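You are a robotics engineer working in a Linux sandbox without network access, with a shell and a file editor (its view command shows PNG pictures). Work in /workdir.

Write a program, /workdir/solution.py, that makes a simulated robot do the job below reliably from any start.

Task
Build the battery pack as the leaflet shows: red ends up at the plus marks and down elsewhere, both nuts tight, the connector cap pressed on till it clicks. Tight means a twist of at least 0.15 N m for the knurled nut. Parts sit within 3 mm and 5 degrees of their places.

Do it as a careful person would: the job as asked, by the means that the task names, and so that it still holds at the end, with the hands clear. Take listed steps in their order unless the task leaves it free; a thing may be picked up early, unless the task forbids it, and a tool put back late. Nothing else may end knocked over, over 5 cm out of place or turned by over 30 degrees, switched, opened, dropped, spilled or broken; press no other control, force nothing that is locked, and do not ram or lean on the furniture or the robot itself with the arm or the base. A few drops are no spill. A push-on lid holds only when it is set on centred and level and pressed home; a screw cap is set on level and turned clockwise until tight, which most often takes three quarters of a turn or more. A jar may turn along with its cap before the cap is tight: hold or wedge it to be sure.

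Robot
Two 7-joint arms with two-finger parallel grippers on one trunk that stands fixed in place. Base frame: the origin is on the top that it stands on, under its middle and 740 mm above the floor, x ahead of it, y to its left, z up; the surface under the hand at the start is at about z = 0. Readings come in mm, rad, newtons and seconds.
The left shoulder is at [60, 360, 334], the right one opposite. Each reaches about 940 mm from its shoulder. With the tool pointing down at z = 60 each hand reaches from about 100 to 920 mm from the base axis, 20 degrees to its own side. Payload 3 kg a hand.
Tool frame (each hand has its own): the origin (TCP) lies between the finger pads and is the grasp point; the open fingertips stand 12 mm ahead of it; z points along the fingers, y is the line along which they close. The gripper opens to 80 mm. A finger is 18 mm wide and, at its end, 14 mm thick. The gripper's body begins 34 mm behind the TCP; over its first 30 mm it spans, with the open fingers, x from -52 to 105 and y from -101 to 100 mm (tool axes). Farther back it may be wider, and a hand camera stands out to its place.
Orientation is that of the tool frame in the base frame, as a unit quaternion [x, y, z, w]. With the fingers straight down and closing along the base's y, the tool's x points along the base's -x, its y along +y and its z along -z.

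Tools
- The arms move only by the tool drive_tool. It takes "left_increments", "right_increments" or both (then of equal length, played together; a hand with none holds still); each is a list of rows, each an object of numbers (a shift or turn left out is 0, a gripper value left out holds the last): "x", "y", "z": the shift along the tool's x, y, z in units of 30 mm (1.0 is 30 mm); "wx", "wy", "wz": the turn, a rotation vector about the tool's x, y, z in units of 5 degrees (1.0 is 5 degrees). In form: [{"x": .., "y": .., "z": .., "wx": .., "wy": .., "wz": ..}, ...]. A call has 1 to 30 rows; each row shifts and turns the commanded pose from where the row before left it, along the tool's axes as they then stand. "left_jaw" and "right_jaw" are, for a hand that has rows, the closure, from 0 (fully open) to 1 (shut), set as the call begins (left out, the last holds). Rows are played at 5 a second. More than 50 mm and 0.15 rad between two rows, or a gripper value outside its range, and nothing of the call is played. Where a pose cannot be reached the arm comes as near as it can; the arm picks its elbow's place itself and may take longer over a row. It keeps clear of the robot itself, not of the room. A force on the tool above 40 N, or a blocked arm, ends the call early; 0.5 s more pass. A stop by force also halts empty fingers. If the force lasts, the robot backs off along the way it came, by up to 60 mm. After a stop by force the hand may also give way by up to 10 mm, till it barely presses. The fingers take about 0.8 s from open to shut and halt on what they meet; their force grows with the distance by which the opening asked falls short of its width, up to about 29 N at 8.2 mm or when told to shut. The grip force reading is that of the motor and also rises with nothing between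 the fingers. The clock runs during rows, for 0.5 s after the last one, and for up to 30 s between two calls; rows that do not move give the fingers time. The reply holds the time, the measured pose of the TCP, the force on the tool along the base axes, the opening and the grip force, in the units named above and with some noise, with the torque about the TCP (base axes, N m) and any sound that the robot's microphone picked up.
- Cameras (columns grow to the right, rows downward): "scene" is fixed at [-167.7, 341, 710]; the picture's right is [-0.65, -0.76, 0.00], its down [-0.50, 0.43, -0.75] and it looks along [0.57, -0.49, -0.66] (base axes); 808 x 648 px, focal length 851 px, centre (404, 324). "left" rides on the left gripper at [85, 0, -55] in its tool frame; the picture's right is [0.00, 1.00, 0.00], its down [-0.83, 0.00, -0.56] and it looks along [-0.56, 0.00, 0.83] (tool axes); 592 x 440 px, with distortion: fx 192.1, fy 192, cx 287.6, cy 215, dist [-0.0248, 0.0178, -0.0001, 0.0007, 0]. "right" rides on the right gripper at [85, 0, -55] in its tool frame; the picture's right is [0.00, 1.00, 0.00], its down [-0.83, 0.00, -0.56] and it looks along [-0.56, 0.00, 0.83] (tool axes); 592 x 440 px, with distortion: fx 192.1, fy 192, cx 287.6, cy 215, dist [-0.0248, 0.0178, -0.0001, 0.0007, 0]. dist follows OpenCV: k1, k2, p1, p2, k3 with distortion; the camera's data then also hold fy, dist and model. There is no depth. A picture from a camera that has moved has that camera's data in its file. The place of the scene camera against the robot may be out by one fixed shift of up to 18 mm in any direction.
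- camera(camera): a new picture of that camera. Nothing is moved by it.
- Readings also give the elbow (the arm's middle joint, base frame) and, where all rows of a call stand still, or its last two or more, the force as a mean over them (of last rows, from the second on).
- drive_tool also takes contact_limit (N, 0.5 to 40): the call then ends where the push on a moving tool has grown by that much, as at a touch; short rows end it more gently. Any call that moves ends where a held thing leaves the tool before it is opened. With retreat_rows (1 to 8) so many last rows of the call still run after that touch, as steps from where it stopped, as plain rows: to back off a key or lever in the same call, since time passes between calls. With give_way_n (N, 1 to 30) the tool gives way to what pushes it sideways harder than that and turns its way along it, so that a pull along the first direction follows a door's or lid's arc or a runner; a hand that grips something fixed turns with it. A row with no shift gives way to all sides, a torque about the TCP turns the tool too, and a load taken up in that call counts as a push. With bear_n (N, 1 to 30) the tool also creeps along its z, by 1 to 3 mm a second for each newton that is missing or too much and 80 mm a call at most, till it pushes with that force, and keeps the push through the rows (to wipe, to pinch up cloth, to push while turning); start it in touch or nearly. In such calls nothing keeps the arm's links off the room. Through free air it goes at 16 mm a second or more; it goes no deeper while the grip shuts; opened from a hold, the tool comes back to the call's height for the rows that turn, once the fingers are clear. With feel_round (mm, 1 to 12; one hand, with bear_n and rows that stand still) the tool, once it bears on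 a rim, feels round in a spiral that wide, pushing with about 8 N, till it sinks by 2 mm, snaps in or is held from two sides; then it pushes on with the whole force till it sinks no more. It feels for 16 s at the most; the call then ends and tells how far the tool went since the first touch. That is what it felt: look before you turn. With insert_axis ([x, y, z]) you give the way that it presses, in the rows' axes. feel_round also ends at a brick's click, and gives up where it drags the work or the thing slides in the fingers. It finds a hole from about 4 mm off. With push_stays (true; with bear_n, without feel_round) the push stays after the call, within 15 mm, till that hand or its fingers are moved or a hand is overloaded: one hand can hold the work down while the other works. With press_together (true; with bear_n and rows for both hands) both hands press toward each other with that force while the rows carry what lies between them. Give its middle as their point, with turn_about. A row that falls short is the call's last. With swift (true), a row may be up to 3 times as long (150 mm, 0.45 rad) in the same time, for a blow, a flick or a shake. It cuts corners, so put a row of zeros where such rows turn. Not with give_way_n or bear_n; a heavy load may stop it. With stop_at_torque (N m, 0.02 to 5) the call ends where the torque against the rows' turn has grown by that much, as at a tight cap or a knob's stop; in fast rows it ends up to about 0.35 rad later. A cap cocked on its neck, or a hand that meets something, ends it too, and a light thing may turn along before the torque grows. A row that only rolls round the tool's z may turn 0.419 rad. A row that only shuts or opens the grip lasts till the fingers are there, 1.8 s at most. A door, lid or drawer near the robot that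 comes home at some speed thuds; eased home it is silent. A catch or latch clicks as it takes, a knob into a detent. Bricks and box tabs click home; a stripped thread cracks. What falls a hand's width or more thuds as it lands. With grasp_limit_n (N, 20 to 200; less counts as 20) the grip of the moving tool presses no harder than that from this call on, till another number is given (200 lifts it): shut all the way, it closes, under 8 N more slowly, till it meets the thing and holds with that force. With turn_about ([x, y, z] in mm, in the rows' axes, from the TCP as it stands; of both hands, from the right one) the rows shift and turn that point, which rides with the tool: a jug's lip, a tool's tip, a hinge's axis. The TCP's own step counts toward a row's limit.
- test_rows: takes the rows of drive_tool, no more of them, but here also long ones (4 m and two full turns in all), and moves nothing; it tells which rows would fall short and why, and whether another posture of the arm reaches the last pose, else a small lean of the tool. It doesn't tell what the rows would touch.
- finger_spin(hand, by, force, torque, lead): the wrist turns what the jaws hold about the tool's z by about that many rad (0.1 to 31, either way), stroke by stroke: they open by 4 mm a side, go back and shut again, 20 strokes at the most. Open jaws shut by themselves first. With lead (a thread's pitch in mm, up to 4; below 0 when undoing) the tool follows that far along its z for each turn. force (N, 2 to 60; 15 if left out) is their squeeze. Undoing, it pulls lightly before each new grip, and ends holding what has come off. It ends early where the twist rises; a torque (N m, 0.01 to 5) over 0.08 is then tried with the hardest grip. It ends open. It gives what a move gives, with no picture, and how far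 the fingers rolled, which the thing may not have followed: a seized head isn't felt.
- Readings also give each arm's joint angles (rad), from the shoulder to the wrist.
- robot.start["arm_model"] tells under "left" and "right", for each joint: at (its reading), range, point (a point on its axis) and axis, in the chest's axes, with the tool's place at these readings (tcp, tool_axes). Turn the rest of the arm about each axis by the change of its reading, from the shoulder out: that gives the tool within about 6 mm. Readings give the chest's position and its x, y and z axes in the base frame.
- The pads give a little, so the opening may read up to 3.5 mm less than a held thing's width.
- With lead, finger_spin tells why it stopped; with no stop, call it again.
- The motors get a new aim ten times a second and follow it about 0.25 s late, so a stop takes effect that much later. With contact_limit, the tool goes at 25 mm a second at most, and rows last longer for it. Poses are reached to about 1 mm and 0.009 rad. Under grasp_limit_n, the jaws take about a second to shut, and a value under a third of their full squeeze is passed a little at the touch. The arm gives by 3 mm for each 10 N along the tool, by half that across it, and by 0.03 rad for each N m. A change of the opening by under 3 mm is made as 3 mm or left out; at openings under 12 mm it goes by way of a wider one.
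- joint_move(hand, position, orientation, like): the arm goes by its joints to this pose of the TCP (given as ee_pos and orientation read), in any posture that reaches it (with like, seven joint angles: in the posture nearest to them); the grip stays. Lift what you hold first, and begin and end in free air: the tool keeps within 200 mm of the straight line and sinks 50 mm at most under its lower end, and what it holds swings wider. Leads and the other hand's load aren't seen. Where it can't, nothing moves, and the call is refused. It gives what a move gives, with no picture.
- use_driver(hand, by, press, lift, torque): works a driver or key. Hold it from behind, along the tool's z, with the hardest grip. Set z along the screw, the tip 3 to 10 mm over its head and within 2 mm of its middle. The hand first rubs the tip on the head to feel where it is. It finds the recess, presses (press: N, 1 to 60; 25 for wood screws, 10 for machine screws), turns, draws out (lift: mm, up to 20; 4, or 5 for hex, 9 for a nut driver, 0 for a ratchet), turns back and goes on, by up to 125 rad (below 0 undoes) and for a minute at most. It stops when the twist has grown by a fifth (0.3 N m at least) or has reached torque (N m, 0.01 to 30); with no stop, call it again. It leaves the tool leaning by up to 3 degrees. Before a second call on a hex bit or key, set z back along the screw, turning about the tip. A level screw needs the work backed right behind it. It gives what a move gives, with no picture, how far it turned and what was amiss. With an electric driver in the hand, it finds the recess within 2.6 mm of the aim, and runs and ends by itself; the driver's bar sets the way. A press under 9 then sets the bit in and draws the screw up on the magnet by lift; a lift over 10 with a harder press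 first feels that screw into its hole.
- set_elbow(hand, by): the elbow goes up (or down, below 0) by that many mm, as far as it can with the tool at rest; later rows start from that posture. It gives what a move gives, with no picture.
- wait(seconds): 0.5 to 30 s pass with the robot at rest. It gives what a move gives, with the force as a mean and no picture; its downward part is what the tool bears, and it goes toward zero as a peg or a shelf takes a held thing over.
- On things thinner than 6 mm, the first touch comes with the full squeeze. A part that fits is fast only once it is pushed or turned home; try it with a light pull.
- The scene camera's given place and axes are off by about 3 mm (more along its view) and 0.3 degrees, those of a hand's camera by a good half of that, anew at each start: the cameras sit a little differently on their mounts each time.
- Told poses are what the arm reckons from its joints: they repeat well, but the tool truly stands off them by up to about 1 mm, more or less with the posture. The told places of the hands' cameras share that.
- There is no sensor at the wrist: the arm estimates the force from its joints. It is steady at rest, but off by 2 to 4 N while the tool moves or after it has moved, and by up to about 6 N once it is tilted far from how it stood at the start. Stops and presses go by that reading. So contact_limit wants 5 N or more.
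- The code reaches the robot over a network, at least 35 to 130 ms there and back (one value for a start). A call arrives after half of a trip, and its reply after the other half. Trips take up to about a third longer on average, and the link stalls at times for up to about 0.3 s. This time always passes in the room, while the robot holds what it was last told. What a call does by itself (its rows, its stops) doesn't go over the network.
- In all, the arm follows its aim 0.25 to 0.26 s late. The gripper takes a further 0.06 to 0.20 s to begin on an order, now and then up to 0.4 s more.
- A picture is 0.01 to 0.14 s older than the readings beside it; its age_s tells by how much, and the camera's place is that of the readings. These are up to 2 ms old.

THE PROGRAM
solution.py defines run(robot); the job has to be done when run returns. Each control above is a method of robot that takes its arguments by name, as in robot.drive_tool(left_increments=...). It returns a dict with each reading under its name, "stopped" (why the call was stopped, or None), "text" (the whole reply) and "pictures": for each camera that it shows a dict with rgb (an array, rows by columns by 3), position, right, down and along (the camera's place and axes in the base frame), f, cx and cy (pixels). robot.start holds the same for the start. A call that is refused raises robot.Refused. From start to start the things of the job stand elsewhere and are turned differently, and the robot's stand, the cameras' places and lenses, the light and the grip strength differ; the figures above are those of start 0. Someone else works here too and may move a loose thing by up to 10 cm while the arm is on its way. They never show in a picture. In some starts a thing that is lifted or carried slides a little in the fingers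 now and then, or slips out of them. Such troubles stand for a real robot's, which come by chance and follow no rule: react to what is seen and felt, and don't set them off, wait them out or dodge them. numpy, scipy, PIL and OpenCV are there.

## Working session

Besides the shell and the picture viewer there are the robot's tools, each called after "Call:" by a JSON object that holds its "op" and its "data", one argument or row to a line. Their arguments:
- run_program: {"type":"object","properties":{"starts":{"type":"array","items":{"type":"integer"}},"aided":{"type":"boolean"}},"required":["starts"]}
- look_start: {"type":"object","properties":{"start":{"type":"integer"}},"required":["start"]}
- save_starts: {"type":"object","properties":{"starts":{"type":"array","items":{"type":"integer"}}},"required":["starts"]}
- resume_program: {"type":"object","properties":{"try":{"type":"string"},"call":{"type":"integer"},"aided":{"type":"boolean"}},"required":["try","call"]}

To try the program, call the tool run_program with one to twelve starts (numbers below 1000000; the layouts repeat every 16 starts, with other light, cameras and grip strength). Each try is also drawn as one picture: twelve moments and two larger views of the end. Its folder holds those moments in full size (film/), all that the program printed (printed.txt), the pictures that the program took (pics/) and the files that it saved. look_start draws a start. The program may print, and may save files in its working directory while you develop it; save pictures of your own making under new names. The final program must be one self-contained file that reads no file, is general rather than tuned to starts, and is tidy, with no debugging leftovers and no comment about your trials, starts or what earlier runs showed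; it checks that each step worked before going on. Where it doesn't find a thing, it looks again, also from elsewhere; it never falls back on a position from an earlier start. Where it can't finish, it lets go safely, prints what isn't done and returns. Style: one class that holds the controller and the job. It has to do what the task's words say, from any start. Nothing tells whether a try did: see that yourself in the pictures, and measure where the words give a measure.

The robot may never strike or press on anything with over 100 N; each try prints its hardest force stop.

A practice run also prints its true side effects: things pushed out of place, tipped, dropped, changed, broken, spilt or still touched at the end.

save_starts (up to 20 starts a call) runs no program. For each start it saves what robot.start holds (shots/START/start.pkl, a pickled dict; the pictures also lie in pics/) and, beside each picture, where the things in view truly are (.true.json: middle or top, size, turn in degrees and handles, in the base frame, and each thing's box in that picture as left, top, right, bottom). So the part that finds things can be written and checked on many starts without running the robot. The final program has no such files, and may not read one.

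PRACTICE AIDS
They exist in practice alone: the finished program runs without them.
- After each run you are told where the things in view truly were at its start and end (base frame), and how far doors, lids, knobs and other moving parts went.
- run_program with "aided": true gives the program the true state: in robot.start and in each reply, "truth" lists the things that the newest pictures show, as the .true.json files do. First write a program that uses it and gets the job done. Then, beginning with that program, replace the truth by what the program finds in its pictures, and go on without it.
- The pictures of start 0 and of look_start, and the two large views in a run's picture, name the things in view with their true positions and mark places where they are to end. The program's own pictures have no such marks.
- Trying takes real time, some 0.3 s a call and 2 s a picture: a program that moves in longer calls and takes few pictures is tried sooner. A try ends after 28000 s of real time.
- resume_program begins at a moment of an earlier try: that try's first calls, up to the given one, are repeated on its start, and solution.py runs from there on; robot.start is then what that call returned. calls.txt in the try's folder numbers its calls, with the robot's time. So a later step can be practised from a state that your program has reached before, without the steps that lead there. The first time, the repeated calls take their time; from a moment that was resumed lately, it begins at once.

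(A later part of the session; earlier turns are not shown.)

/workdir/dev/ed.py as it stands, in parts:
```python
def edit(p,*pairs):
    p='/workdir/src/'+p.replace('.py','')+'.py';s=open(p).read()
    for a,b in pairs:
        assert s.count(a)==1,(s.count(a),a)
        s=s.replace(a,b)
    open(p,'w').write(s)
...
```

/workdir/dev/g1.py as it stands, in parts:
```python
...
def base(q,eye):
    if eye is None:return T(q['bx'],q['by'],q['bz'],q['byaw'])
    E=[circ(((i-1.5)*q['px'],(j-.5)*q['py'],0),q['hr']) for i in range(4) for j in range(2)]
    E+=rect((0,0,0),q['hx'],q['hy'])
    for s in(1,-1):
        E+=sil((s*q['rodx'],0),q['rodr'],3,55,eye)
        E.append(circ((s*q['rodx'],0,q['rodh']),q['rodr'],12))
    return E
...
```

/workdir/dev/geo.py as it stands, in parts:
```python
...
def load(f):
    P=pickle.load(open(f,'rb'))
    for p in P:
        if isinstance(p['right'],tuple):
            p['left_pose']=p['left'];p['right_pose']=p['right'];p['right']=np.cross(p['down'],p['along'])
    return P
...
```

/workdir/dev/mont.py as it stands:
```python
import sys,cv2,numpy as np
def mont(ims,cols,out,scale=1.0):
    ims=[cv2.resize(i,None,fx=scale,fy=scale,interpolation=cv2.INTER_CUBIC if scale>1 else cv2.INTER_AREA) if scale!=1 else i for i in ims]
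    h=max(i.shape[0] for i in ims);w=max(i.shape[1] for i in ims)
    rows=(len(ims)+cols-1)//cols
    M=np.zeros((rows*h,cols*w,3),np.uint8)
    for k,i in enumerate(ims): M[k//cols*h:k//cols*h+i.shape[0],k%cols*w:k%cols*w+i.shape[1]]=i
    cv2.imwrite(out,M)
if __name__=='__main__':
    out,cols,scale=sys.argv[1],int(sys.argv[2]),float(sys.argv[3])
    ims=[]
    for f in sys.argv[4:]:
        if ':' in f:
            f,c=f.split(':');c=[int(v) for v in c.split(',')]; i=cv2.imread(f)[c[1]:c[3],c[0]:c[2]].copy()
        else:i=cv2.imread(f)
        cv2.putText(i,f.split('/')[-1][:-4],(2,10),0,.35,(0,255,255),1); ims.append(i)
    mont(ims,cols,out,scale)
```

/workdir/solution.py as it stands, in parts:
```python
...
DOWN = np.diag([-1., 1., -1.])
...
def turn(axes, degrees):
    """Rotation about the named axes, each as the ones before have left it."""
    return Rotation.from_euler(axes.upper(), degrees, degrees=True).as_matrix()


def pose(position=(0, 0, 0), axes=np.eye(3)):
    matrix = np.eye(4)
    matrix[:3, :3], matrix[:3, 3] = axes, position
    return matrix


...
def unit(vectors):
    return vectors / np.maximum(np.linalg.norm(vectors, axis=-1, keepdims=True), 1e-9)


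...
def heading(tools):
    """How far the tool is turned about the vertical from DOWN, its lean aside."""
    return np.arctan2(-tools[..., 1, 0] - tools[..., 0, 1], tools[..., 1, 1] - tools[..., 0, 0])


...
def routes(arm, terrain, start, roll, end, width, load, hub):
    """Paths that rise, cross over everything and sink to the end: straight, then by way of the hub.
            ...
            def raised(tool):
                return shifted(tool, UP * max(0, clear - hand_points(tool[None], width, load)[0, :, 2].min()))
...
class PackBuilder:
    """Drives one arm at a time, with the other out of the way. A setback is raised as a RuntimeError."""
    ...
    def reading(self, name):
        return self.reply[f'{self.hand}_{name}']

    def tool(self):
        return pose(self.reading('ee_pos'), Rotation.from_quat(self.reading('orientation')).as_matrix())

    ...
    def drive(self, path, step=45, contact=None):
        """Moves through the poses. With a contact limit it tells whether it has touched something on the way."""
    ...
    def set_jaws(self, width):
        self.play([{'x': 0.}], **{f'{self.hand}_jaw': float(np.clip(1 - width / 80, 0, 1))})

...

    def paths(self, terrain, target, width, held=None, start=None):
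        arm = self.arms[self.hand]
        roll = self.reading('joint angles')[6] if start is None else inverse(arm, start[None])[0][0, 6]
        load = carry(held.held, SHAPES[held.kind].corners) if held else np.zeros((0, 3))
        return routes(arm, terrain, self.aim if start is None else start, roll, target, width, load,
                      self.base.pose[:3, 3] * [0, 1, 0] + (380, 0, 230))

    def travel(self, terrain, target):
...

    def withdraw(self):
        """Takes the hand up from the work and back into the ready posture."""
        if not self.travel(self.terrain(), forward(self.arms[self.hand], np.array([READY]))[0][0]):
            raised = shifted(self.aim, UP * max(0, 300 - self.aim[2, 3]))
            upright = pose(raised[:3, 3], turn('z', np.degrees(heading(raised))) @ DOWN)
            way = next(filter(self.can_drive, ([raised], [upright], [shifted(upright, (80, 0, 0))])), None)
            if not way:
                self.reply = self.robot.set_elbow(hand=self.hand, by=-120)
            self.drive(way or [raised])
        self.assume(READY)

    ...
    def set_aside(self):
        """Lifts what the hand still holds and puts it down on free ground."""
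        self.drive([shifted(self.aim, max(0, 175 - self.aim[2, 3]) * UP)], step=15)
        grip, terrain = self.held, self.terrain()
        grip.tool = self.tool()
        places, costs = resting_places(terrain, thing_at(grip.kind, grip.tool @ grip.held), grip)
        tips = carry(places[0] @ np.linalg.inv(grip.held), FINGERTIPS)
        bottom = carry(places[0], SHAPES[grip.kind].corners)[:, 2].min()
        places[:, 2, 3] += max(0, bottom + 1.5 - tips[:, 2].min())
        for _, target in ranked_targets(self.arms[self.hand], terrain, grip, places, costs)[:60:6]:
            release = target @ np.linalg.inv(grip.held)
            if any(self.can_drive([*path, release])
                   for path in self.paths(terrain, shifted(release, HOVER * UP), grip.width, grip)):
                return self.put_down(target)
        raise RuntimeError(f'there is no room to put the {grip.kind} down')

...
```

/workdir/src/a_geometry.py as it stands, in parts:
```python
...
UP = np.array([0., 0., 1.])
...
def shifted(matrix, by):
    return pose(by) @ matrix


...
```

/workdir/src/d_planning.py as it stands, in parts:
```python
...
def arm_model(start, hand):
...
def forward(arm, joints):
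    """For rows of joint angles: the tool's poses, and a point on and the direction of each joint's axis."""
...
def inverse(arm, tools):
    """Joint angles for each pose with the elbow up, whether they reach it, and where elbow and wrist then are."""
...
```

```bash
cd /workdir; cat dev/lib.py; head -n 30 runs/042_start73/printed.txt; cat > dev/t40.py <<'EOF'
import sys; sys.path.insert(0,'dev')
from lib import *
import pickle
st=pickle.load(open('shots/0/start.pkl','rb'))
arm=arm_model(st,'left'); print(arm.low,arm.high,arm.points)
for j in ([-1.203, -0.133, 2.241, 2.922, -1.325, 0.147, -0.656],[-1.18, -0.079, 2.217, 2.937, -1.286, 0.19, -0.707]):
    T,P,A=forward(arm,np.array([j])); print(T[0].round(2)); print(P[0].round(0)); print('dist',np.linalg.norm(P[0,5]-P[0,1]),np.linalg.norm((P[0,5]-P[0,1])[:2]))
    for dz in (-45,0,40,80,120):
        J,ok,e,w=inverse(arm,shifted(T[0],dz*UP)[None]); print(dz,J.round(2),ok,w.round(0), np.linalg.norm(w[0]-arm.points[1]).round())
EOF
OMP_NUM_THREADS=1 python dev/t40.py; grep -n "POSTS\|^AREA" src/*.py | head
```

```text
import sys,pickle,glob,time
sys.path.insert(0,'/workdir/dev')
exec(''.join(open(f).read() for f in sorted(glob.glob('/workdir/src/[a-e]_*.py'))))
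from mont import mont
np.set_printoptions(precision=2,suppress=True,linewidth=200)
def loadviews(f,mounts=None):
    P=pickle.load(open(f,'rb'));V=[];T={}
    for p in P:
        for t in p.get('truth') or []: T[(t['name'],tuple(t['centre']))]=t
        if p['cam']=='scene':continue
        h=p['cam']
        if isinstance(p['right'],tuple): p['left_pose']=p['left'];p['right_pose']=p['right'];p['right']=np.cross(p['down'],p['along'])
        v=make_view(p,h,mounts[h] if mounts else pose(),pose(*p[h+'_pose']),p.get(h+'_w',80),0);v.tag=p['tag'];v.tool=pose(*p[h+'_pose']);V.append(v)
    return V,list(T.values())
PAL=np.array([(200,120,40),(120,170,210),(200,200,200),(0,170,0),(0,0,220),(0,130,255),(0,255,255),(60,0,60)],np.uint8)
def bgr(v): return np.clip(v.image[:,:,::-1],0,255).astype(np.uint8)
def overlay(v,t,size=260,others=(),gain=1.3,pad=14):
    uv=project(v,carry(t.pose,SHAPES[t.kind].corners));c=(uv.max(0)+uv.min(0))/2;s=size/((uv.max(0)-uv.min(0)).max()+pad)
    M=np.array([[s,0,size/2-s*c[0]],[0,s,size/2-s*c[1]]]);im=cv2.warpAffine(bgr(v),M,(size,size),flags=cv2.INTER_CUBIC);im=(255*(im/255.)**(1/gain)).astype(np.uint8)
    P,D=visible_edges(v,t,others)
    if len(P):
        o,pl,_=match_edges(v,P,D,1.5)
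        for u,k in zip(project(v,P),pl*np.exp(-(o/.9)**2)): cv2.circle(im,tuple(np.round((M@np.r_[u,1])*16).astype(int).tolist()),16,(0,255,0) if k>.4 else (255,0,255),-1,cv2.LINE_AA,4)
    return im
def tw(M): return np.r_[M[:3,3],np.degrees(Rotation.from_matrix(M[:3,:3]).as_rotvec())]
def vw(run,n):
    d=pickle.load(open(glob.glob('/workdir/runs/%s/vw/%04d.pkl'%(run,n))[0],'rb'));v=SimpleNamespace(**d)
    v.colours=cv2.imdecode(d['colours'],0);v.image=cv2.imdecode(d['image'],1).astype(np.float32);v.gaps={};v.n=n;return v
def vws(run,a,b):
    return [vw(run,int(f[-8:-4])) for f in sorted(glob.glob('/workdir/runs/%s/vw/*.pkl'%run)) if a<=int(f[-8:-4])<=b]
def state(run,n):
    b=PackBuilder.__new__(PackBuilder);b.__dict__.update(pickle.load(open(glob.glob('/workdir/runs/%s/st/%04d.pkl'%(run,n))[0],'rb')));return b
def ortho(v,z,x0,x1,y0,y1,s=2):
    X,Y=np.meshgrid(np.arange(x1,x0,-1/s),np.arange(y1,y0,-1/s),indexing='ij');uv=project(v,np.stack([X,Y,0*X+z],-1)).astype(np.float32)
    return cv2.remap(bgr(v),uv,None,cv2.INTER_CUBIC),cv2.remap(v.colours,uv,None,cv2.INTER_NEAREST,borderValue=7)
time: 995.5
left_ee_pos: [180.5, 99.8, 35.2]
left_orientation: [0.989, 0.06, 0.132, -0.01]
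left_ft_force: [-1.4, -1.1, 0.2]
left_mean force: [-1.4, -1.21, 0.29]
left_ft_torque: [0.09, -0.27, 0.25]
left_width: 19.1
left_grasp_force: 24.2
left_joint angles: [-1.19, -0.302, 2.25, 2.855, -1.477, 0.016, -0.452]
left_elbow: [66.0, 203.1, 619.9]
right_ee_pos: [232.3, -848.9, 332.6]
right_orientation: [0.388, 0.921, -0.009, 0.048]
right_ft_force: [2.0, 0.1, 1.4]
right_mean force: [1.99, 0.05, 1.38]
right_ft_torque: [-0.11, 0.27, -0.1]
right_width: 59.7
right_grasp_force: 0.0
right_joint angles: [0.197, -0.592, -1.297, 2.201, -0.593, 1.098, -0.007]
right_elbow: [-79.0, -469.2, 609.1]
chest position: [-0.1, 0.1, 333.8]
chest axes: [[1.0, 0.0, 0.0], [0.0, 1.0, 0.0], [0.0, 0.0, 1.0]]
up50 ['every row is in reach']
up100 ['every row is in reach']
up150 ['every row is in reach']
up250 ['every row is in reach']
out ['every row is in reach']
out2 ['every row is in reach']
side ["left hand would fall short: row 1 (row 1: the arm would meet the robot's body; short by 42.0 mm and 0.0 rad; another posture of the arm reaches the last pose)"]
[180.8, 99.8, 55.0] [-1.203, -0.133, 2.241, 2.922, -1.325, 0.147, -0.656] [86.9, 249.8, 639.8]
the left arm fell short: stopped in row 2 (left hand): the arm was blocked (arm near the robot's body); the commanded pose is now the measured one
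[-2.86 -1.73 -2.86  0.1  -2.86 -0.58 -3.65] [2.86 1.73 2.86 3.04 2.86 3.12 2.08] [[ 60.  360.2 333.9]
 [ 60.  360.2 333.9]
 [ 16.7 373.6 646.7]
 [ 91.9 341.8 658.4]
 [430.4 201.7 516.9]
 [430.4 201.7 516.9]
 [511.9 168.3 410. ]]
[[  0.96   0.12   0.26 181.37]
 [  0.12  -0.99   0.04 100.2 ]
 [  0.26  -0.    -0.96  54.95]
 [  0.     0.     0.     1.  ]]
[[ 60. 360. 334.]
 [ 60. 360. 334.]
 [ 45. 321. 647.]
 [ 87. 251. 640.]
 [188. 154. 273.]
 [188. 154. 273.]
 [155.  96. 151.]]
dist 249.966952184549 242.4815960556753
-45 [[ 1.24  0.31 -0.21  2.77 -1.77  0.19 -0.21]] [ True] [[208. 121. 232.]] 299.0
0 [[ 1.03  0.09 -0.02  2.91 -1.42  0.24 -0.6 ]] [ True] [[191. 151. 274.]] 254.0
40 [[ 1.45 -0.14 -0.41  2.96 -1.09  0.34 -0.92]] [False] [[178. 154. 319.]] 239.0
80 [[ 2.11 -0.64 -1.11  2.96 -1.27  0.86 -0.89]] [False] [[183. 157. 360.]] 239.0
120 [[ 2.17 -0.99 -1.11  2.96 -1.26  1.23 -0.91]] [False] [[179. 163. 396.]] 239.0
[[  0.96   0.12   0.26 180.86]
 [  0.12  -0.99   0.04  98.97]
 [  0.26  -0.    -0.96  61.91]
 [  0.     0.     0.     1.  ]]
[[ 60. 360. 334.]
 [ 60. 360. 334.]
 [ 50. 337. 649.]
 [ 93. 266. 645.]
 [184. 156. 279.]
 [184. 156. 279.]
 [155.  95. 158.]]
dist 245.08525942172255 238.94647927578802
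-45 [[ 1.2   0.28 -0.17  2.79 -1.72  0.2  -0.27]] [ True] [[205. 125. 239.]] 292.0
0 [[ 1.03  0.05 -0.01  2.93 -1.35  0.25 -0.67]] [ True] [[187. 154. 280.]] 248.0
40 [[ 1.61 -0.19 -0.57  2.96 -1.09  0.4  -0.94]] [False] [[178. 153. 327.]] 239.0
80 [[ 2.12 -0.71 -1.12  2.96 -1.27  0.93 -0.89]] [False] [[182. 157. 366.]] 239.0
120 [[ 2.15 -0.98 -1.06  2.96 -1.22  1.21 -0.93]] [False] [[176. 163. 403.]] 239.0
src/c_finding.py:5:AREA = np.array([(40., -640.), (720., 560.)])
src/c_finding.py:7:POSTS = ((60, 360, 96), (60, -360, 96), (0, 0, 60))  # the robot's own columns and mast: x, y and radius
src/c_finding.py:132:    for x, y, _ in POSTS:
src/d_planning.py:93:    for x, y, radius, top in rods + [(*post, 999) for post in POSTS]:
```

```bash
cd /workdir; grep -n -i -A14 "bridge" runs/035_start32/log.txt | cut -c1-210 | sed -n 1,150p | head -n 130
```

```text
23:      bridge[247.5 -73.6  21.5] up[ 0. -0.  1.] rest s0.60
24:      bridge[ 196.3 -369.9    7.5] up[ 0. -0.  1.] rest s0.55
25-      sleeve[ 273.5 -210.8   28.3] up[-0.  0.  1.] rest s0.76
26-      sleeve[366.9 230.3  14.3] up[-0. -0.  1.] rest s0.72
27-      cap[ 174.8 -172.1    7.5] up[-0.  0. -1.] rest s0.61
28-      collar[ 413.8 -304.1   24. ] up[0. 0. 1.] rest s0.70
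29-      cover[ 343.7 -272.    25. ] up[-0.  0.  1.] rest s0.62
30-      nut[254.7  -4.7  21. ] up[-0. -0.  1.] rest s0.57
31-      base [339.7 -69.8  40.4   0.1   0.1 -90. ] missing {'nut': 1} clutter 40305
32-[94 158s cpu154 left] survey 
33-    find_base_again.refit base e0.68 c0.90 s0.63 d[ 0.1 -0.2  0.  -0.   0.  -0.1]
34-    find_base_again.refit base e0.67 c0.90 s0.63 d[ 0.  -0.2  0.  -0.   0.  -0.1]
35-[119 182s cpu172 left] inspect nut[194.9  86.2   9.8] up[1. 0. 0.]
36-      nut[195.2  86.    9.8] up[1. 0. 0.] rest s0.51
37-      cell[312.8  72.1  46.5] up[0. 0. 1.] rest s0.75
38-      cell[446.4 -17.9  46.5] up[0. 0. 1.] rest s0.69
--
45:      bridge[247.5 -73.6  21.5] up[ 0. -0.  1.] rest s0.60
46:      bridge[ 196.3 -369.9    7.5] up[ 0. -0.  1.] rest s0.55
47-      sleeve[ 273.5 -210.8   28.3] up[-0.  0.  1.] rest s0.76
48-      sleeve[366.9 230.3  14.3] up[-0. -0.  1.] rest s0.72
49-      cap[ 174.8 -172.1    7.5] up[-0.  0. -1.] rest s0.61
50-      collar[ 413.8 -304.1   24. ] up[0. 0. 1.] rest s0.70
51-      cover[ 343.7 -272.    25. ] up[-0.  0.  1.] rest s0.62
52-      nut[254.7  -4.7  21. ] up[-0. -0.  1.] rest s0.57
53-      nut[195.2  86.    9.8] up[1. 0. 0.] rest s0.51
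54-      base [339.7 -69.9  40.5   0.    0.1 -90.1] missing {} clutter 5590
55-[126 213s cpu184 left] take_up left
56:[128 213s cpu184 left] pick bridge[ 196.3 -369.9    7.5] up[ 0. -0.  1.] grip([ 196.3 -369.9   21.8] 166/-29 w13 o30 c5.2) 
57-      drive_ [ 194.  -369.6   45.6] F [-0.6, 0.0, 0.9] w 30.4 
58:    pick.refit bridge e0.70 c0.88 s0.64 d[ 0.1  0.1  0.  -0.  -0.  -0.1]
59-      drive_ [ 196.5 -369.8   22.4] F [-1.2, -2.3, -0.9] w 30.4 
60:Setback: the fingers have missed the bridge
61-[140 246s cpu185 left] recover
62-[140 246s cpu185 left] withdraw
63-[143 252s cpu185 left] survey 
64-    find_base_again.refit base e0.68 c0.89 s0.63 d[0.2 0.1 0.  0.  0.  0.1]
65-    find_base_again.refit base e0.69 c0.89 s0.64 d[0.1 0.  0.  0.  0.  0.1]
66-      cell[312.8  72.1  46.5] up[0. 0. 1.] rest s0.75
67-      cell[446.4 -17.9  46.5] up[0. 0. 1.] rest s0.69
68-      cell[199.9   8.4  32.5] up[-0.  0.  1.] rest s0.66
69-      cell[423.6  86.   46.5] up[-0. -0. -1.] rest s0.50
70-      cell[361.9  86.   46.5] up[-0. -0. -1.] rest s0.49
71-      cell[361.9 177.8  46.5] up[-0. -0. -1.] rest s0.46
72-      cell[513.7 140.    9. ] up[ 1.  0. -0.] rest s0.44
73-      cell[423.7 132.   46.5] up[-0.  0. -1.] rest s0.40
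74:      bridge[247.5 -73.6  21.5] up[ 0. -0.  1.] rest s0.60
75-      sleeve[ 273.5 -210.8   28.3] up[-0.  0.  1.] rest s0.76
76-      sleeve[366.9 230.3  14.3] up[-0. -0.  1.] rest s0.72
77-      cap[ 174.8 -172.1    7.5] up[-0.  0. -1.] rest s0.61
78-      collar[ 413.8 -304.1   24. ] up[0. 0. 1.] rest s0.70
79-      cover[ 343.7 -272.    25. ] up[-0.  0.  1.] rest s0.62
80-      nut[254.7  -4.7  21. ] up[-0. -0.  1.] rest s0.57
81-      nut[195.2  86.    9.8] up[1. 0. 0.] rest s0.51
82:      bridge[ 196.4 -370.     7.5] up[-0.  0.  1.] rest s0.57
83-      base [339.8 -69.9  40.5   0.    0.1 -90. ] missing {} clutter 5945
84-[168 271s cpu208 left] take_up left
85-[168 271s cpu210 left] take_up right
86-[168 271s cpu210 left] withdraw
87:[177 308s cpu211 right] pick bridge[ 196.4 -370.     7.5] up[-0.  0.  1.] grip([ 196.4 -370.    21.8] -30/45 w13 o23 c7.2) 
88-      drive_ [ 197.  -368.8   42.3] F [-0.7, -0.5, -2.4] w 23.0 
89:    pick.refit bridge e0.65 c0.80 s0.56 d[ 1.7 -0.6 -0.   0.  -0.  -0.4]
90-      drive_ [ 197.9 -370.4   27. ] F [-3.4, -0.4, -0.2] w 23.0 stopped in row 6 (right hand): touch
91-      drive_ [ 197.6 -370.6   26.7] F [-1.2, -1.3, -0.2] w 23.0 stopped in row 2 (right hand): touch
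92:Setback: the fingers have met something on the way down to the bridge
93-[186 325s cpu211 right] recover
94-[186 325s cpu211 right] withdraw
95-[189 331s cpu211 right] survey 
96-    find_base_again.refit base e0.65 c0.89 s0.60 d[ 0.1  0.1 -0.   0.   0.  -0.1]
97-    find_base_again.refit base e0.65 c0.88 s0.60 d[ 0.1 -0.  -0.   0.  -0.  -0.1]
98-      cell[312.8  72.1  46.5] up[0. 0. 1.] rest s0.75
99-      cell[446.4 -17.9  46.5] up[0. 0. 1.] rest s0.69
100-      cell[199.9   8.4  32.5] up[-0.  0.  1.] rest s0.66
101-      cell[423.6  86.   46.5] up[-0. -0. -1.] rest s0.50
102-      cell[361.9  86.   46.5] up[-0. -0. -1.] rest s0.49
103-      cell[361.9 177.8  46.5] up[-0. -0. -1.] rest s0.46
104-      cell[513.7 140.    9. ] up[ 1.  0. -0.] rest s0.44
105-      cell[423.7 132.   46.5] up[-0.  0. -1.] rest s0.40
106:      bridge[247.5 -73.6  21.5] up[ 0. -0.  1.] rest s0.60
107-      sleeve[ 273.5 -210.8   28.3] up[-0.  0.  1.] rest s0.76
108-      sleeve[366.9 230.3  14.3] up[-0. -0.  1.] rest s0.72
109-      cap[ 174.8 -172.1    7.5] up[-0.  0. -1.] rest s0.61
110-      collar[ 413.8 -304.1   24. ] up[0. 0. 1.] rest s0.70
111-      cover[ 343.7 -272.    25. ] up[-0.  0.  1.] rest s0.62
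112-      nut[254.7  -4.7  21. ] up[-0. -0.  1.] rest s0.57
113-      nut[195.2  86.    9.8] up[1. 0. 0.] rest s0.51
114:      bridge[ 198.1 -370.6    7.5] up[-0.  0.  1.] rest s0.57
115-      base [341.1 -70.4  40.5   0.    0.1 -90.1] missing {} clutter 5582
116-[214 350s cpu222 right] take_up right
117-[216 350s cpu222 right] pick cell[312.8  72.1  46.5] up[0. 0. 1.] grip([312.8  72.1  81. ] 79/0 w18 o30 c0.0) 
118-      drive_ [312.9  71.5 103.1] F [-1.9, 1.0, -0.9] w 29.5 
119-    pick.refit cell e0.83 c0.90 s0.78 d[ 1.1 -1.1 -0.   0.  -0.  -0. ]
120-      drive_ [313.7  71.   80.9] F [-0.9, 0.5, -2.3] w 29.5 
121-[226 373s cpu223 right] fit_in cell[-34.5 -11.5  11.5] [329.6 -35.9  63. ]
122-    held cell s0.63 d[ 0.7 -0.   0.1  0.   0.  -0. ]
123-    fit_in.fit base e0.65 c0.87 s0.59 d[ 0.1  0.5  0.  -0.  -0.   0. ]
124-      drive_ [329.  -36.6 114.2] F [-1.6, -0.5, -0.1] w 17.2 
125-      drive_ [328.9 -35.3  97.7] F [0.3, 0.2, -1.5] w 17.2 
126-[238 389s cpu223 right] confirm cell[-34.5 -11.5  11.5]
127-    judge.fit cell e0.79 c0.95 s0.76 d[-0.2 -0.5 -0.   0.  -0.  -0. ]
128-[239 389s cpu224 right] take_up right
--
284:[575 838s cpu254 left] pick bridge[247.5 -73.6  21.5] up[ 0. -0.  1.] grip([247.5 -73.6  35.8] 144/30 w13 o25 c1.2) 
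285-      drive_ [247.4 -73.5  57.5] F [-0.7, -0.7, 0.1] w 24.6 
286:    pick.refit bridge e0.44 c0.55 s0.30 d[-0.3  0.2 -0.  -0.   0.  -0.2]
287-      drive_ [246.5 -73.8  35.2] F [-0.4, -1.0, 0.1] w 24.6 
288:Setback: the fingers have missed the bridge
289-[584 857s cpu255 left] recover
290-[584 857s cpu255 left] withdraw
291-    find_base_again.refit base e0.58 c0.91 s0.54 d[-0.2  1.3  0.   0.   0.   0.2]
292-    find_base_again.refit base e0.58 c0.91 s0.54 d[-0.2  1.3  0.   0.   0.   0.2]
293:[601 885s cpu259 left] examine bridge[-23.   0.  52.]  0.45
294:    near_place bridge s0.24 e0.48 d[ 2.3 -4.   6.8 -4.8  0.1  1.1]
295:[601 885s cpu260 left] examine bridge[23.  0. 52.]  0.45
296:    near_place bridge s0.25 e0.50 d[ 1.7  3.   5.4 -0.9  0.7 -0.1]
297-[601 885s cpu261 left] survey 
298-    find_base_again.refit base e0.60 c0.87 s0.55 d[ 0.1 -0.2  0.   0.   0.   0. ]
299-    find_base_again.refit base e0.62 c0.89 s0.57 d[ 0.1 -0.4  0.   0.   0.  -0. ]
300-      cap[ 174.8 -172.1    7.5] up[-0.  0. -1.] rest s0.61
301-      cover[ 343.7 -272.    25. ] up[-0.  0.  1.] rest s0.62
302-      nut[254.7  -4.7  21. ] up[-0. -0.  1.] rest s0.57
303-      nut[195.2  86.    9.8] up[1. 0. 0.] rest s0.51
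304:      bridge[ 198.1 -370.6    7.5] up[-0.  0.  1.] rest s0.57
305:      bridge[ 268.6 -140.4   21.5] up[0. 0. 1.] rest s0.61
306-      base [339.8 -69.   40.5   0.1   0.1 -90. ] missing {} clutter 40759
307-[626 911s cpu285 left] take_up left
308:[628 911s cpu285 left] pick bridge[ 268.6 -140.4   21.5] up[0. 0. 1.] grip([ 268.6 -140.4   34.8] -125/15 w13 o25 c0.3) 
309-      drive_ [ 268.3 -141.5   56.5] F [-0.9, 1.4, 1.4] w 25.1 
310:    pick.refit bridge e0.79 c0.92 s0.75 d[-0.2 -0.4  0.  -0.   0.  -0.4]
311-      drive_ [ 269.  -140.4   34.6] F [-0.5, 0.1, 0.7] w 25.1 
```

```bash
cd /workdir; sed -n 1,201p src/a_geometry.py | grep -n -i -B1 -A3 "bridge\|def finger_points\|HAND_POINTS" | head -n 90; python - <<'EOF'
import json,glob,numpy as np
np.set_printoptions(precision=2,suppress=True)
for f in sorted(glob.glob('/workdir/runs/041_start64/pics/*.json'),key=lambda f:int(f.split('/')[-1].split('_')[0])):
    d=json.load(open(f)); 
    if 'scene' in f: continue
    a,dn,r=map(np.array,(d['along'],d['down'],d['right'])); z=.83*a-.56*dn; x=-.56*a-.83*dn; p=np.array(d['position'])-85*x+55*z
    if np.linalg.norm(p-[197,-370,15])<45: print(f.split('/')[-1],p.round(1),'z',z,'y',r)
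EOF
```

```text
135-    'cap': shape([block((0, 0), 6.75, 10.5, -7.5, 7.5, YELLOW)]),
136:    'bridge': shape([block((0, 0), 20.8, 20.8, -7.5, -3.4, ORANGE), block((0, 0), 6.7, 6.7, -3.4, 7.2, ORANGE)]),
137-    'collar': shape([block((0, 0), 70, 26, -10, -2, GREY), block((0, 0), 46.5, 23.2, -2, 9.2, GREY)]
138-                    + [drum(rod, 8, -2, 10, GREY) for rod in RODS],
139-                    [circle((*rod, z), 2.8) for rod in RODS for z in (-10, 10)]
--
153-PLATES = ('collar', 'cover')
154:FLAT = ('bridge', *PLATES)
155-
156-
157-def crossing(planes, start, direction):
--
185-
186:def finger_points(width, side):
187-    rows = []
188-    for z in (12, 6, 0, -6, -14, -22, -30):
189-        half, inner, outer = (np.interp(z, (-22, -6), ends) for ends in ((10.5, 9), (6, 0), (26, 14)))
--
193-
194:HAND_POINTS = np.vstack(
195-    [lattice(np.linspace(-20, 20, 7), np.linspace(-100, 100, 31), (-34,)),
196-     lattice((-22, 22), np.linspace(-100, 100, 25), (-45, -56, -67, -78, -90)),
197-     lattice((-52, -45, -37, -30), np.linspace(-16, 16, 5), (-38,)),
130_left.json [ 196.2 -372.1   45.5] z [-0.5   0.05 -0.87] y [-0.11 -0.99  0.  ]
173_left.json [ 195.7 -370.2   42.8] z [-0.7  -0.04 -0.71] y [-0.06  1.    0.  ]
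678_left.json [ 198.6 -369.8   44.5] z [-0.48  0.13 -0.87] y [-0.25 -0.97 -0.  ]
745_right.json [ 197.6 -372.    43.5] z [-0.7   0.07 -0.71] y [ 0.11  0.99 -0.01]
829_left.json [ 197.9 -368.1   43.9] z [-0.49  0.12 -0.87] y [-0.25 -0.97  0.  ]
896_right.json [ 196.6 -370.9   43.9] z [-0.7   0.07 -0.71] y [ 0.1   0.99 -0.01]
966_right.json [ 199.  -367.5   40.2] z [-0.61  0.35 -0.71] y [0.5  0.87 0.01]
```

```bash
cd /workdir; sed -n 112,145p runs/041_start64/calls.txt; ls runs/041_start64/pics | sort -n | grep png | sed -n 30,60p | tr '\n' ' '; grep -n -A16 "^def in_fingers" src/*.py; grep -n -A16 "^def vanished" src/*.py; python - <<'EOF'
import json,glob
for f in glob.glob('/workdir/shots/0/pics/*scene*.true.json'):
    d=json.load(open(f))
    for t in (d if isinstance(d,list) else d.get('things',d)):
        if 'bridge' in str(t.get('name')): print(t)
EOF
```

```text
112 213.7 s drive_tool
113 214.1 s test_rows
114 218.3 s drive_tool
115 219.2 s joint_move
116 220.7 s drive_tool
117 221.1 s test_rows
118 224.3 s drive_tool
119 224.4 s camera
120 224.8 s test_rows
121 226.5 s drive_tool
122 226.6 s camera
123 227.0 s test_rows
124 228.7 s drive_tool
125 228.8 s camera
126 229.2 s test_rows
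127 230.9 s drive_tool
128 231.0 s camera
129 231.4 s test_rows
130 233.1 s drive_tool
131 233.2 s camera
132 233.6 s test_rows
133 235.3 s drive_tool
134 235.4 s camera
135 235.8 s test_rows
136 237.4 s drive_tool
137 237.6 s camera
138 238.0 s test_rows
139 239.8 s drive_tool
140 239.9 s camera
141 262.7 s test_rows
142 262.8 s test_rows
143 265.0 s drive_tool
144 266.3 s drive_tool
145 266.4 s camera
109_left.png 113_left.png 117_left.png 121_left.png 127_left.png 130_left.png 143_left.png 146_left.png 149_left.png 153_left.png 156_left.png 159_left.png 162_left.png 165_left.png 171_left.png 173_left.png 186_left.png 189_left.png 193_left.png 196_left.png 199_left.png 202_left.png 205_left.png 208_left.png 214_left.png 216_left.png 225_left.png 232_left.png 237_left.png 240_left.png 248_left.png src/c_finding.py:326:def in_fingers(part, view, tool, others):
src/c_finding.py-327-    """A held part as the view shows it. One view tells little about distance, so that stays unless it has slid."""
src/c_finding.py-328-    axes, ray = tool[:3, :3], unit((part.pose - view.pose)[:3, 3])
src/c_finding.py-329-    sight = np.c_[np.cross(axes[:, 1], ray), axes[:, 1], ray]
src/c_finding.py-330-    lean = (3 if part.kind in PLATES else .02,) * 3
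src/c_finding.py-331-    firm = fit(part, [view], spread((3, 1, .02), lean), others, sight)
src/c_finding.py-332-    starts = [thing_at(part.kind, shifted(part.pose, axes @ by)) for by in lattice((-3, 0, 3), (0,), (-3, 0, 3, 6))]
src/c_finding.py-333-    slid = max((fit(start, [view], spread((3, 1, 3), lean), others, axes) for start in starts), key=score)
src/c_finding.py-334-    plain = abs((slid.pose - part.pose)[:3, 3] @ sight[:, 0]) > 1.2 and score(slid) > 1.25 * score(firm) + .02
src/c_finding.py-335-    return slid if plain else firm
src/c_finding.py-336-
src/c_finding.py-337-
src/c_finding.py-338-def cap_turned_to_opening(cap, views, others):
src/c_finding.py-339-    """The cap with its own -z on the long face that shows the opening, or on the one that it stands on.
src/c_finding.py-340-
src/c_finding.py-341-    A closed face is evenly lit, an open one is not. None if that can't be told from the views.
src/c_finding.py-342-    """
src/c_finding.py:319:def vanished(view, part, others):
src/c_finding.py-320-    """Whether the view shows bare floor, from nearby, where a part should be."""
src/c_finding.py-321-    points = carry(part.pose, np.vstack([solid.skin for solid in SHAPES[part.kind].solids]))
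src/c_finding.py-322-    found = colour_at(view, points)[in_sight(view.pose[:3, 3], points, [part, *others])]
src/c_finding.py-323-    return np.linalg.norm((view.pose - part.pose)[:3, 3]) < 330 and (found <= WOOD).sum() > .85 * len(found) + 2
src/c_finding.py-324-
src/c_finding.py-325-
src/c_finding.py-326-def in_fingers(part, view, tool, others):
src/c_finding.py-327-    """A held part as the view shows it. One view tells little about distance, so that stays unless it has slid."""
src/c_finding.py-328-    axes, ray = tool[:3, :3], unit((part.pose - view.pose)[:3, 3])
src/c_finding.py-329-    sight = np.c_[np.cross(axes[:, 1], ray), axes[:, 1], ray]
src/c_finding.py-330-    lean = (3 if part.kind in PLATES else .02,) * 3
src/c_finding.py-331-    firm = fit(part, [view], spread((3, 1, .02), lean), others, sight)
src/c_finding.py-332-    starts = [thing_at(part.kind, shifted(part.pose, axes @ by)) for by in lattice((-3, 0, 3), (0,), (-3, 0, 3, 6))]
src/c_finding.py-333-    slid = max((fit(start, [view], spread((3, 1, 3), lean), others, axes) for start in starts), key=score)
src/c_finding.py-334-    plain = abs((slid.pose - part.pose)[:3, 3] @ sight[:, 0]) > 1.2 and score(slid) > 1.25 * score(firm) + .02
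src/c_finding.py-335-    return slid if plain else firm
{'name': 'contact bridge', 'centre': [248.0, -74.0, 22.0], 'size': [42.0, 42.0, 15.0], 'yaw': 54.0, 'tilt': 0, 'foot_top_z': [14.0, 29.0], 'box': [412, 428, 455, 463]}
{'name': 'contact bridge', 'centre': [197.0, -370.0, 8.0], 'size': [42.0, 42.0, 15.0], 'yaw': -136.0, 'tilt': 0, 'foot_top_z': [0.0, 15.0], 'box': [623, 341, 662, 369]}
```

```bash
cd /workdir; cat dev/ed.py | head -n 30; cat > /tmp/e1.py <<'EOF'
import sys; sys.path.insert(0,'/workdir/dev')
from ed import *
edit('e_job',
("""                      self.base.pose[:3, 3] * [0, 1, 0] + (380, 0, 230))
""","""                      self.hub())
"""),
("""    def paths(self, terrain, target, width, held=None, start=None):
""","""    def hub(self):
        \"\"\"A point over the work at which either arm moves freely.\"\"\"
        return self.base.pose[:3, 3] * [0, 1, 0] + (380, 0, 230)

    def paths(self, terrain, target, width, held=None, start=None):
"""),
("""        return routes(arm, terrain, self.aim if start is None else start, roll, target, width, load,
                      self.hub())
""","""        return routes(arm, terrain, self.aim if start is None else start, roll, target, width, load, self.hub())
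"""),
("""        self.drive([shifted(self.aim, max(0, 175 - self.aim[2, 3]) * UP)], step=15)
""","""        self.rise(175)
"""),
("""            raised = shifted(self.aim, UP * max(0, 300 - self.aim[2, 3]))
            upright = pose(raised[:3, 3], turn('z', np.degrees(heading(raised))) @ DOWN)
            way = next(filter(self.can_drive, ([raised], [upright], [shifted(upright, (80, 0, 0))])), None)
            if not way:
                self.reply = self.robot.set_elbow(hand=self.hand, by=-120)
            self.drive(way or [raised])
""","""            self.rise(300)
"""),
("""    def withdraw(self):
""","""    def rise(self, height):
        \"\"\"Lifts the hand straight up; wherever the robot's body is in the arm's way, it edges toward the hub.\"\"\"
        edging = []
        for attempt in range(6):
            below = (edging or [self.aim])[0]
            if not self.drive([*edging, shifted(below, UP * max(0, height - below[2, 3]))], step=15, contact=30):
                return
            if attempt == 3:
                self.reply = self.robot.set_elbow(hand=self.hand, by=-120)
            outward = 35 * unit((self.hub() - self.aim[:3, 3]) * [1, 1, 0]) + 12 * UP
            edging = [pose(self.aim[:3, 3] + outward, turn('z', np.degrees(heading(self.aim))) @ DOWN)]
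        raise RuntimeError(f'the {self.hand} arm cannot rise')

    def withdraw(self):
"""))
EOF
python /tmp/e1.py; cat src/[a-e]_*.py > solution.py; cat >> solution.py <<'EOF'


def run(robot):
    np.set_printoptions(precision=2, suppress=True, linewidth=200)
    r = robot.wait(seconds=.5)
    b = PackBuilder.__new__(PackBuilder); b.robot = robot; b.reply = r; b.hand = 'left'; b.held = None
    b.aim = b.tool(); b.base = SimpleNamespace(pose=pose((340, -70, 40)))
    p = b.play
    def play(rows, **k):
        p(rows, **k); print(len(rows), b.reply['time'], b.reading('ee_pos'), b.reading('joint angles'), b.reading('width'), b.reply['stopped'])
    b.play = play
    b.rise(175)
    b.rise(300)
EOF
```

```text
def edit(p,*pairs):
    p='/workdir/src/'+p.replace('.py','')+'.py';s=open(p).read()
    for a,b in pairs:
        assert s.count(a)==1,(s.count(a),a)
        s=s.replace(a,b)
    open(p,'w').write(s)
def method(p,name,new,indent='    '):
    import re
    p='/workdir/src/'+p.replace('.py','')+'.py';s=open(p).read()
    m=re.search(r'^%sdef %s\(.*?(?=^%s(def |# -)|^\S|\Z)'%(indent,name,indent) if indent else r'^def %s\(.*?(?=^[^\s)]|\Z)'%name,s,re.S|re.M)
    if not indent:
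        a=re.search(r'^def %s\('%name,s,re.M).start();m2=re.search(r'^[^\s]',s[a+4:],re.M|re.S);m2=re.search(r'\n(?=[^\s])',s[a:]);b=a+m2.end() if m2 else len(s)
    else: a,b=m.span()
    old=s[a:b];tail=old[len(old.rstrip('\n')):]
    open(p,'w').write(s[:a]+(new.strip('\n')+tail if new else '')+s[b:])
```

Call:
{"op": "resume_program", "data": {
  "try": "041_start73",
  "call": 656
}}

```text
start 73: the program ran to its end; ended at 1010 s after 4 calls; force stops 0; side effects: pk nut0 is still touched; picture: runs/043_start73/film.png
truly, at the start (base frame, mm): lithium cell middle [362.0, 178.0, 47.0], turned -90.0 degrees; lithium cell middle [219.0, 31.0, 47.0], turned 10.0 degrees; lithium cell middle [458.0, -33.0, 47.0], turned 86.0 degrees; lithium cell middle [424.0, 132.0, 47.0], turned 120.0 degrees; lithium cell middle [362.0, 86.0, 47.0], turned -170.0 degrees; lithium cell middle [424.0, 86.0, 47.0], turned -100.0 degrees; lithium cell middle [492.0, 1.0, 33.0], turned -75.0 degrees; lithium cell middle [495.0, -137.0, 33.0], turned 15.0 degrees; rod sleeve middle [227.0, 222.0, 15.0], turned -37.0 degrees; contact bridge middle [200.0, -207.0, 18.0], turned 119.0 degrees; rod sleeve middle [433.0, 238.0, 15.0], turned -98.0 degrees; contact bridge middle [221.0, -316.0, 22.0], turned -173.0 degrees; cell collar middle [430.0, -268.0, 24.0], turned -90.0 degrees; pack cover middle [344.0, -272.0, 25.0], turned -90.0 degrees; knurled nut middle [181.0, 100.0, 7.0], turned 105.0 degrees; knurled nut middle [275.0, -17.0, 21.0], turned 148.0 degrees
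truly, at the end (base frame, mm): lithium cell middle [328.0, -81.0, 52.0], turned -79.0 degrees; lithium cell middle [328.0, -104.0, 52.0], turned -100.0 degrees; contact bridge middle [340.0, -93.0, 92.0], turned 180.0 degrees; cell collar middle [340.0, -70.0, 80.0], turned -90.0 degrees; pack cover middle [339.0, -69.0, 93.0], turned -90.0 degrees; knurled nut middle [206.0, 77.0, 292.0], turned 106.0 degrees; connector cap middle [230.0, -141.0, 22.0], turned -122.0 degrees; cell holder middle [340.0, -84.0, 60.0], turned -90.0 degrees; battery kit board middle [340.0, -70.0, 13.0], turned -90.0 degrees; orange crew t-shirt middle [99.0, -650.0, 30.0], its own corners (two of the hem, then the upper outer ends) [[21.0, -629.0, 2.0], [87.0, -679.0, 5.0], [86.0, -736.0, 1.0], [43.0, -561.0, 1.0]], the middle of its top edge [197.0, -675.0, 9.0], 18% lying open; folded orange t-shirt middle [90.0, -1073.0, 31.0], turned -89.0 degrees; folded orange t-shirt middle [99.0, -1068.0, 10.0], turned -91.0 degrees
11 997.5 [180.8, 99.5, 62.4] [-1.196, -0.073, 2.231, 2.939, -1.29, 0.194, -0.707] 19.1 stopped in row 3 (left hand): the arm was blocked (arm near the robot's body); the commanded pose is now the measured one
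11 1003.8 [208.3, 77.3, 174.9] [-1.445, 0.506, 2.396, 2.937, -0.55, 0.67, -1.557] 19.1 None
10 1009.8 [207.9, 77.5, 300.6] [-1.41, 0.85, 2.524, 2.775, -0.487, 1.164, -1.525] 19.1 None
```

```bash
cd /workdir; sed -n 96,113p runs/041_start64/calls.txt; cat src/[a-e]_*.py > solution.py; cat >> solution.py <<'EOF'


def run(robot):
    np.set_printoptions(precision=2, suppress=True, linewidth=200)
    r = robot.wait(seconds=.5)
    b = PackBuilder.__new__(PackBuilder); b.robot = robot; b.reply = r; b.hand = 'left'; b.held = None
    b.aim = b.tool(); b.base = SimpleNamespace(pose=pose((340, -70, 40)))
    print(b.reading('ee_pos'), b.reading('width'))
    p = b.play
    def play(rows, **k):
        p(rows, **k); print(len(rows), b.reply['time'], b.reading('ee_pos'), b.reading('joint angles'), b.reading('width'), b.reply['stopped'])
    b.play = play
    robot.camera(camera='left')
    b.set_jaws(0)
    robot.camera(camera='left')
    b.drive([shifted(b.aim, 20 * UP)], step=10)
    b.rise(140)
    robot.camera(camera='left')
EOF
```

```text
96 172.9 s drive_tool
97 173.0 s camera
98 173.6 s test_rows
99 180.0 s drive_tool
100 180.1 s camera
101 194.8 s test_rows
102 195.0 s test_rows
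103 201.1 s drive_tool
104 202.3 s drive_tool
105 202.4 s camera
106 207.1 s drive_tool
107 207.2 s camera
108 208.7 s drive_tool
109 209.7 s drive_tool
110 211.5 s drive_tool
111 212.7 s drive_tool
112 213.7 s drive_tool
113 214.1 s test_rows
```

Call:
{"op": "resume_program", "data": {
  "try": "041_start64",
  "call": 110
}}

```text
start 64: the program ran to its end; ended at 220 s after 7 calls; force stops 0; side effects: pk bridge1 is still touched; picture: runs/044_start64/film.png
truly, at the start (base frame, mm): lithium cell middle [362.0, 178.0, 47.0], turned -90.0 degrees; lithium cell middle [200.0, 8.0, 33.0], turned 132.0 degrees; lithium cell middle [514.0, 140.0, 9.0], turned -92.0 degrees; lithium cell middle [424.0, 132.0, 47.0], turned 120.0 degrees; lithium cell middle [362.0, 86.0, 47.0], turned -170.0 degrees; lithium cell middle [424.0, 86.0, 47.0], turned -100.0 degrees; lithium cell middle [447.0, -18.0, 47.0], turned -131.0 degrees; lithium cell middle [313.0, 72.0, 47.0], turned -133.0 degrees; rod sleeve middle [367.0, 230.0, 15.0], turned 177.0 degrees; contact bridge middle [248.0, -74.0, 22.0], turned 54.0 degrees; rod sleeve middle [274.0, -211.0, 29.0], turned 154.0 degrees; contact bridge middle [197.0, -370.0, 8.0], turned -136.0 degrees; cell collar middle [414.0, -304.0, 24.0], turned 93.0 degrees; pack cover middle [344.0, -272.0, 25.0], turned -90.0 degrees; knurled nut middle [195.0, 86.0, 10.0], turned 90.0 degrees; knurled nut middle [255.0, -5.0, 21.0], turned -90.0 degrees
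truly, at the end (base frame, mm): lithium cell middle [200.0, 8.0, 33.0], turned 132.0 degrees; lithium cell middle [514.0, 140.0, 9.0], turned -92.0 degrees; contact bridge middle [248.0, -74.0, 22.0], turned 54.0 degrees; rod sleeve middle [274.0, -211.0, 29.0], turned 154.0 degrees; contact bridge middle [197.0, -370.0, 126.0], turned -136.0 degrees; cell collar middle [414.0, -304.0, 24.0], turned 93.0 degrees; knurled nut middle [255.0, -5.0, 21.0], turned -90.0 degrees; connector cap middle [175.0, -173.0, 8.0], turned 81.0 degrees; orange crew t-shirt middle [98.0, -650.0, 30.0], its own corners (two of the hem, then the upper outer ends) [[21.0, -629.0, 2.0], [87.0, -679.0, 5.0], [86.0, -736.0, 1.0], [43.0, -561.0, 1.0]], the middle of its top edge [197.0, -675.0, 9.0], 18% lying open; cell holder middle [340.0, -84.0, 60.0], turned -90.0 degrees; battery kit board middle [340.0, -70.0, 13.0], turned -90.0 degrees; folded orange t-shirt middle [90.0, -1073.0, 31.0], turned -89.0 degrees; folded orange t-shirt middle [98.0, -1068.0, 10.0], turned -91.0 degrees
[197.2, -369.7, 22.1] 31.1
1 214.0 [197.2, -369.7, 22.1] [1.089, 1.272, 0.367, 0.892, 0.126, 1.237, -2.07] 18.2 None
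3 215.3 [197.3, -369.8, 42.2] [1.079, 1.225, 0.372, 0.93, 0.127, 1.246, -2.061] 18.2 None
8 220.1 [197.5, -370.1, 139.9] [1.065, 1.049, 0.372, 0.998, 0.164, 1.342, -2.023] 18.2 None
```

```bash
cd /workdir; python - <<'EOF'
import glob,json,re
L=[l.split() for l in open('runs/041_start72/calls.txt')]
L=[l for l in L if l and l[0].isdigit()]
k=[l[-1] for l in L]; cams=[i for i,x in enumerate(k) if x=='camera']
pics=sorted([f for f in glob.glob('runs/041_start72/pics/*.png') if not f.split('/')[-1].startswith('000')],key=lambda f:int(f.split('/')[-1].split('_')[0]))
print(len(cams),len(pics))
for n,i in enumerate(cams):
    if k[i-2:i]==['drive_tool']*2 and k[i+1]=='test_rows' and 'joint_move' in k[i+2:i+5] : print(L[i],pics[n], json.load(open(pics[n][:-3]+'json'))['position'])
for f in glob.glob('/workdir/shots/8/pics/*scene*.true.json'):
    d=json.load(open(f))
    for t in (d if isinstance(d,list) else d.get('things',d)):
        if 'nut' in str(t.get('name')): print(t)
EOF
grep -n -A28 "^def classify\|^def make_view\|^def in_sight\|^def colour_at" src/*.py | cut -d- -f3- | head -n 120
```

```text
256 256
['436', '707.2', 's', 'camera'] runs/041_start72/pics/479_right.png [379.7, -105.8, 188.2]
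['469', '751.6', 's', 'camera'] runs/041_start72/pics/513_right.png [379.2, -106.2, 188.5]
['502', '794.3', 's', 'camera'] runs/041_start72/pics/547_right.png [379.0, -106.8, 187.7]
['535', '837.1', 's', 'camera'] runs/041_start72/pics/581_right.png [379.6, -106.6, 188.5]
['568', '880.1', 's', 'camera'] runs/041_start72/pics/615_right.png [379.8, -105.6, 188.2]
['601', '923.9', 's', 'camera'] runs/041_start72/pics/649_right.png [379.8, -106.0, 188.5]
['634', '966.4', 's', 'camera'] runs/041_start72/pics/683_right.png [379.8, -106.6, 188.4]
['667', '1009.3', 's', 'camera'] runs/041_start72/pics/717_right.png [380.1, -105.7, 187.9]
['954', '1484.3', 's', 'camera'] runs/041_start72/pics/1011_right.png [340.8, -152.8, 160.8]
['1102', '1893.0', 's', 'camera'] runs/041_start72/pics/1163_left.png [304.6, -360.5, 47.6]
['1137', '1948.8', 's', 'camera'] runs/041_start72/pics/1198_right.png [464.1, -397.9, 48.3]
{'name': 'knurled nut', 'centre': [179.0, 62.0, 7.0], 'size': [20.0, 20.0, 14.0], 'yaw': -91.0, 'tilt': 180, 'foot_top_z': [0.0, 14.0], 'box': [304, 462, 323, 481]}
{'name': 'knurled nut', 'centre': [275.0, -3.0, 21.0], 'size': [20.0, 20.0, 14.0], 'yaw': -176.0, 'tilt': 0, 'foot_top_z': [14.0, 28.0], 'box': [346, 367, 364, 385]}
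src/a_geometry.py:165:def in_sight(eye, points, things):
    """Which of the points none of the things hides from the eye."""
    free = np.ones(len(points), bool)
    for thing in things:
        back = np.linalg.inv(thing.pose)
        start = carry(back, eye)
        rays = carry(back, points) - start
        if not (np.linalg.norm(np.cross(unit(rays), start), axis=1) < SHAPES[thing.kind].radius).any():
            continue
        for solid in SHAPES[thing.kind].solids:
            enter, leave = crossing(solid.planes - [0, 0, 0, .3], start, rays)
            free &= (enter > leave) | (enter > 1) | (leave < 0)
    return free


def thing_at(kind, matrix):
    return SimpleNamespace(kind=kind, pose=matrix, resting=True, views=[], checked=False, unclear=False, moves=0)


# ---------------------------------------------------------------- the hand

def finger_points(width, side):
    rows = []
    for z in (12, 6, 0, -6, -14, -22, -30):
        half, inner, outer = (np.interp(z, (-22, -6), ends) for ends in ((10.5, 9), (6, 0), (26, 14)))
        rows.append(lattice(np.linspace(-half, half, 4), side * (width / 2 + np.linspace(inner, outer, 3)), (z,)))
    return np.vstack(rows)



src/b_vision.py:59:def make_view(picture, hand, mount, tool, width, moment):
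    """A picture with its camera's corrected pose, and its colours with the hand itself blanked out."""
    image = picture['rgb'].astype(np.float32)
    axes = np.c_[picture['right'], picture['down'], picture['along']]
    told = pose(picture['position'], Rotation.from_matrix(axes).as_matrix())
    view = SimpleNamespace(hand=hand, time=moment, pose=told @ mount, image=cv2.GaussianBlur(image, (0, 0), .5),
                           colours=colours_of(image), gaps={}, dist=picture['dist'],
                           focal=np.array([picture['f'], picture['fy']]),
                           centre=np.array([picture['cx'], picture['cy']]) - .5)
    for side in (-1, 1):
        finger = finger_points(width, side)
        for piece in (finger[finger[:, 2] >= -6], finger[finger[:, 2] <= -6]):
            paint(view, view.colours, carry(tool, piece), HIDDEN, 5)
    view.colours[int(project(view, carry(tool, (20, 0, -34)))[1]) - 6:] = HIDDEN
    return view


# ---------------------------------------------------------------- fitting models to edges

def visible_edges(view, thing, others):
    """Points and tangents of the thing's edges and outlines that the view can see."""
    eye = view.pose[:3, 3]
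    model = SHAPES[thing.kind]
    edges = [model.edges]
    for solid in model.solids:
        if solid.radius:
            to_eye = (carry(np.linalg.inv(thing.pose), eye) - solid.middle) * [1, 1, 0]
            cosine = min(1, solid.radius / max(np.linalg.norm(to_eye), 1e-6))
            for side in (-1, 1):

src/c_finding.py:22:def colour_at(view, points):
    return look_up(view.colours, project(view, points), HIDDEN)


def share_of(views, height, colours):
    """For each spot of a level plane, the share of the views that see it in one of the colours."""
    spots = ground(2)
    seen = np.array([colour_at(view, spots.reshape(-1, 3) + height * UP) for view in views])
    share = np.isin(seen, colours).sum(0) / np.maximum((seen != HIDDEN).sum(0), 1)
    return share.reshape(spots.shape[:2]).astype(np.float32)


def best_oblong(share, half, rim, yaws):
    """Where an oblong is best filled, with its rim (-x, +x, -y, +y) left empty: the score and a level pose."""
    size = int(np.hypot(*half) + max(rim)) // 2
    offsets = 2 * lattice(*[range(-size, size + 1)] * 2, (0,))
    best = (-np.inf, None)
    for yaw in yaws:
        x, y, _ = (offsets @ turn('z', yaw)).T
        inner = (np.abs(x) <= half[0]) & (np.abs(y) <= half[1])
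        outer = ((x > -half[0] - rim[0]) & (x < half[0] + rim[1])
                 & (y > -half[1] - rim[2]) & (y < half[1] + rim[3]) & ~inner)
        kernel = (inner / inner.sum() - outer / outer.sum()).reshape(2 * size + 1, -1).astype(np.float32)
        _, fill, _, (column, row) = cv2.minMaxLoc(cv2.filter2D(share, -1, kernel, borderType=cv2.BORDER_CONSTANT))
        if fill > best[0]:
            best = (fill, pose((*(AREA[0] + (2 * row, 2 * column)), 0), turn('z', yaw)))
    return best
```

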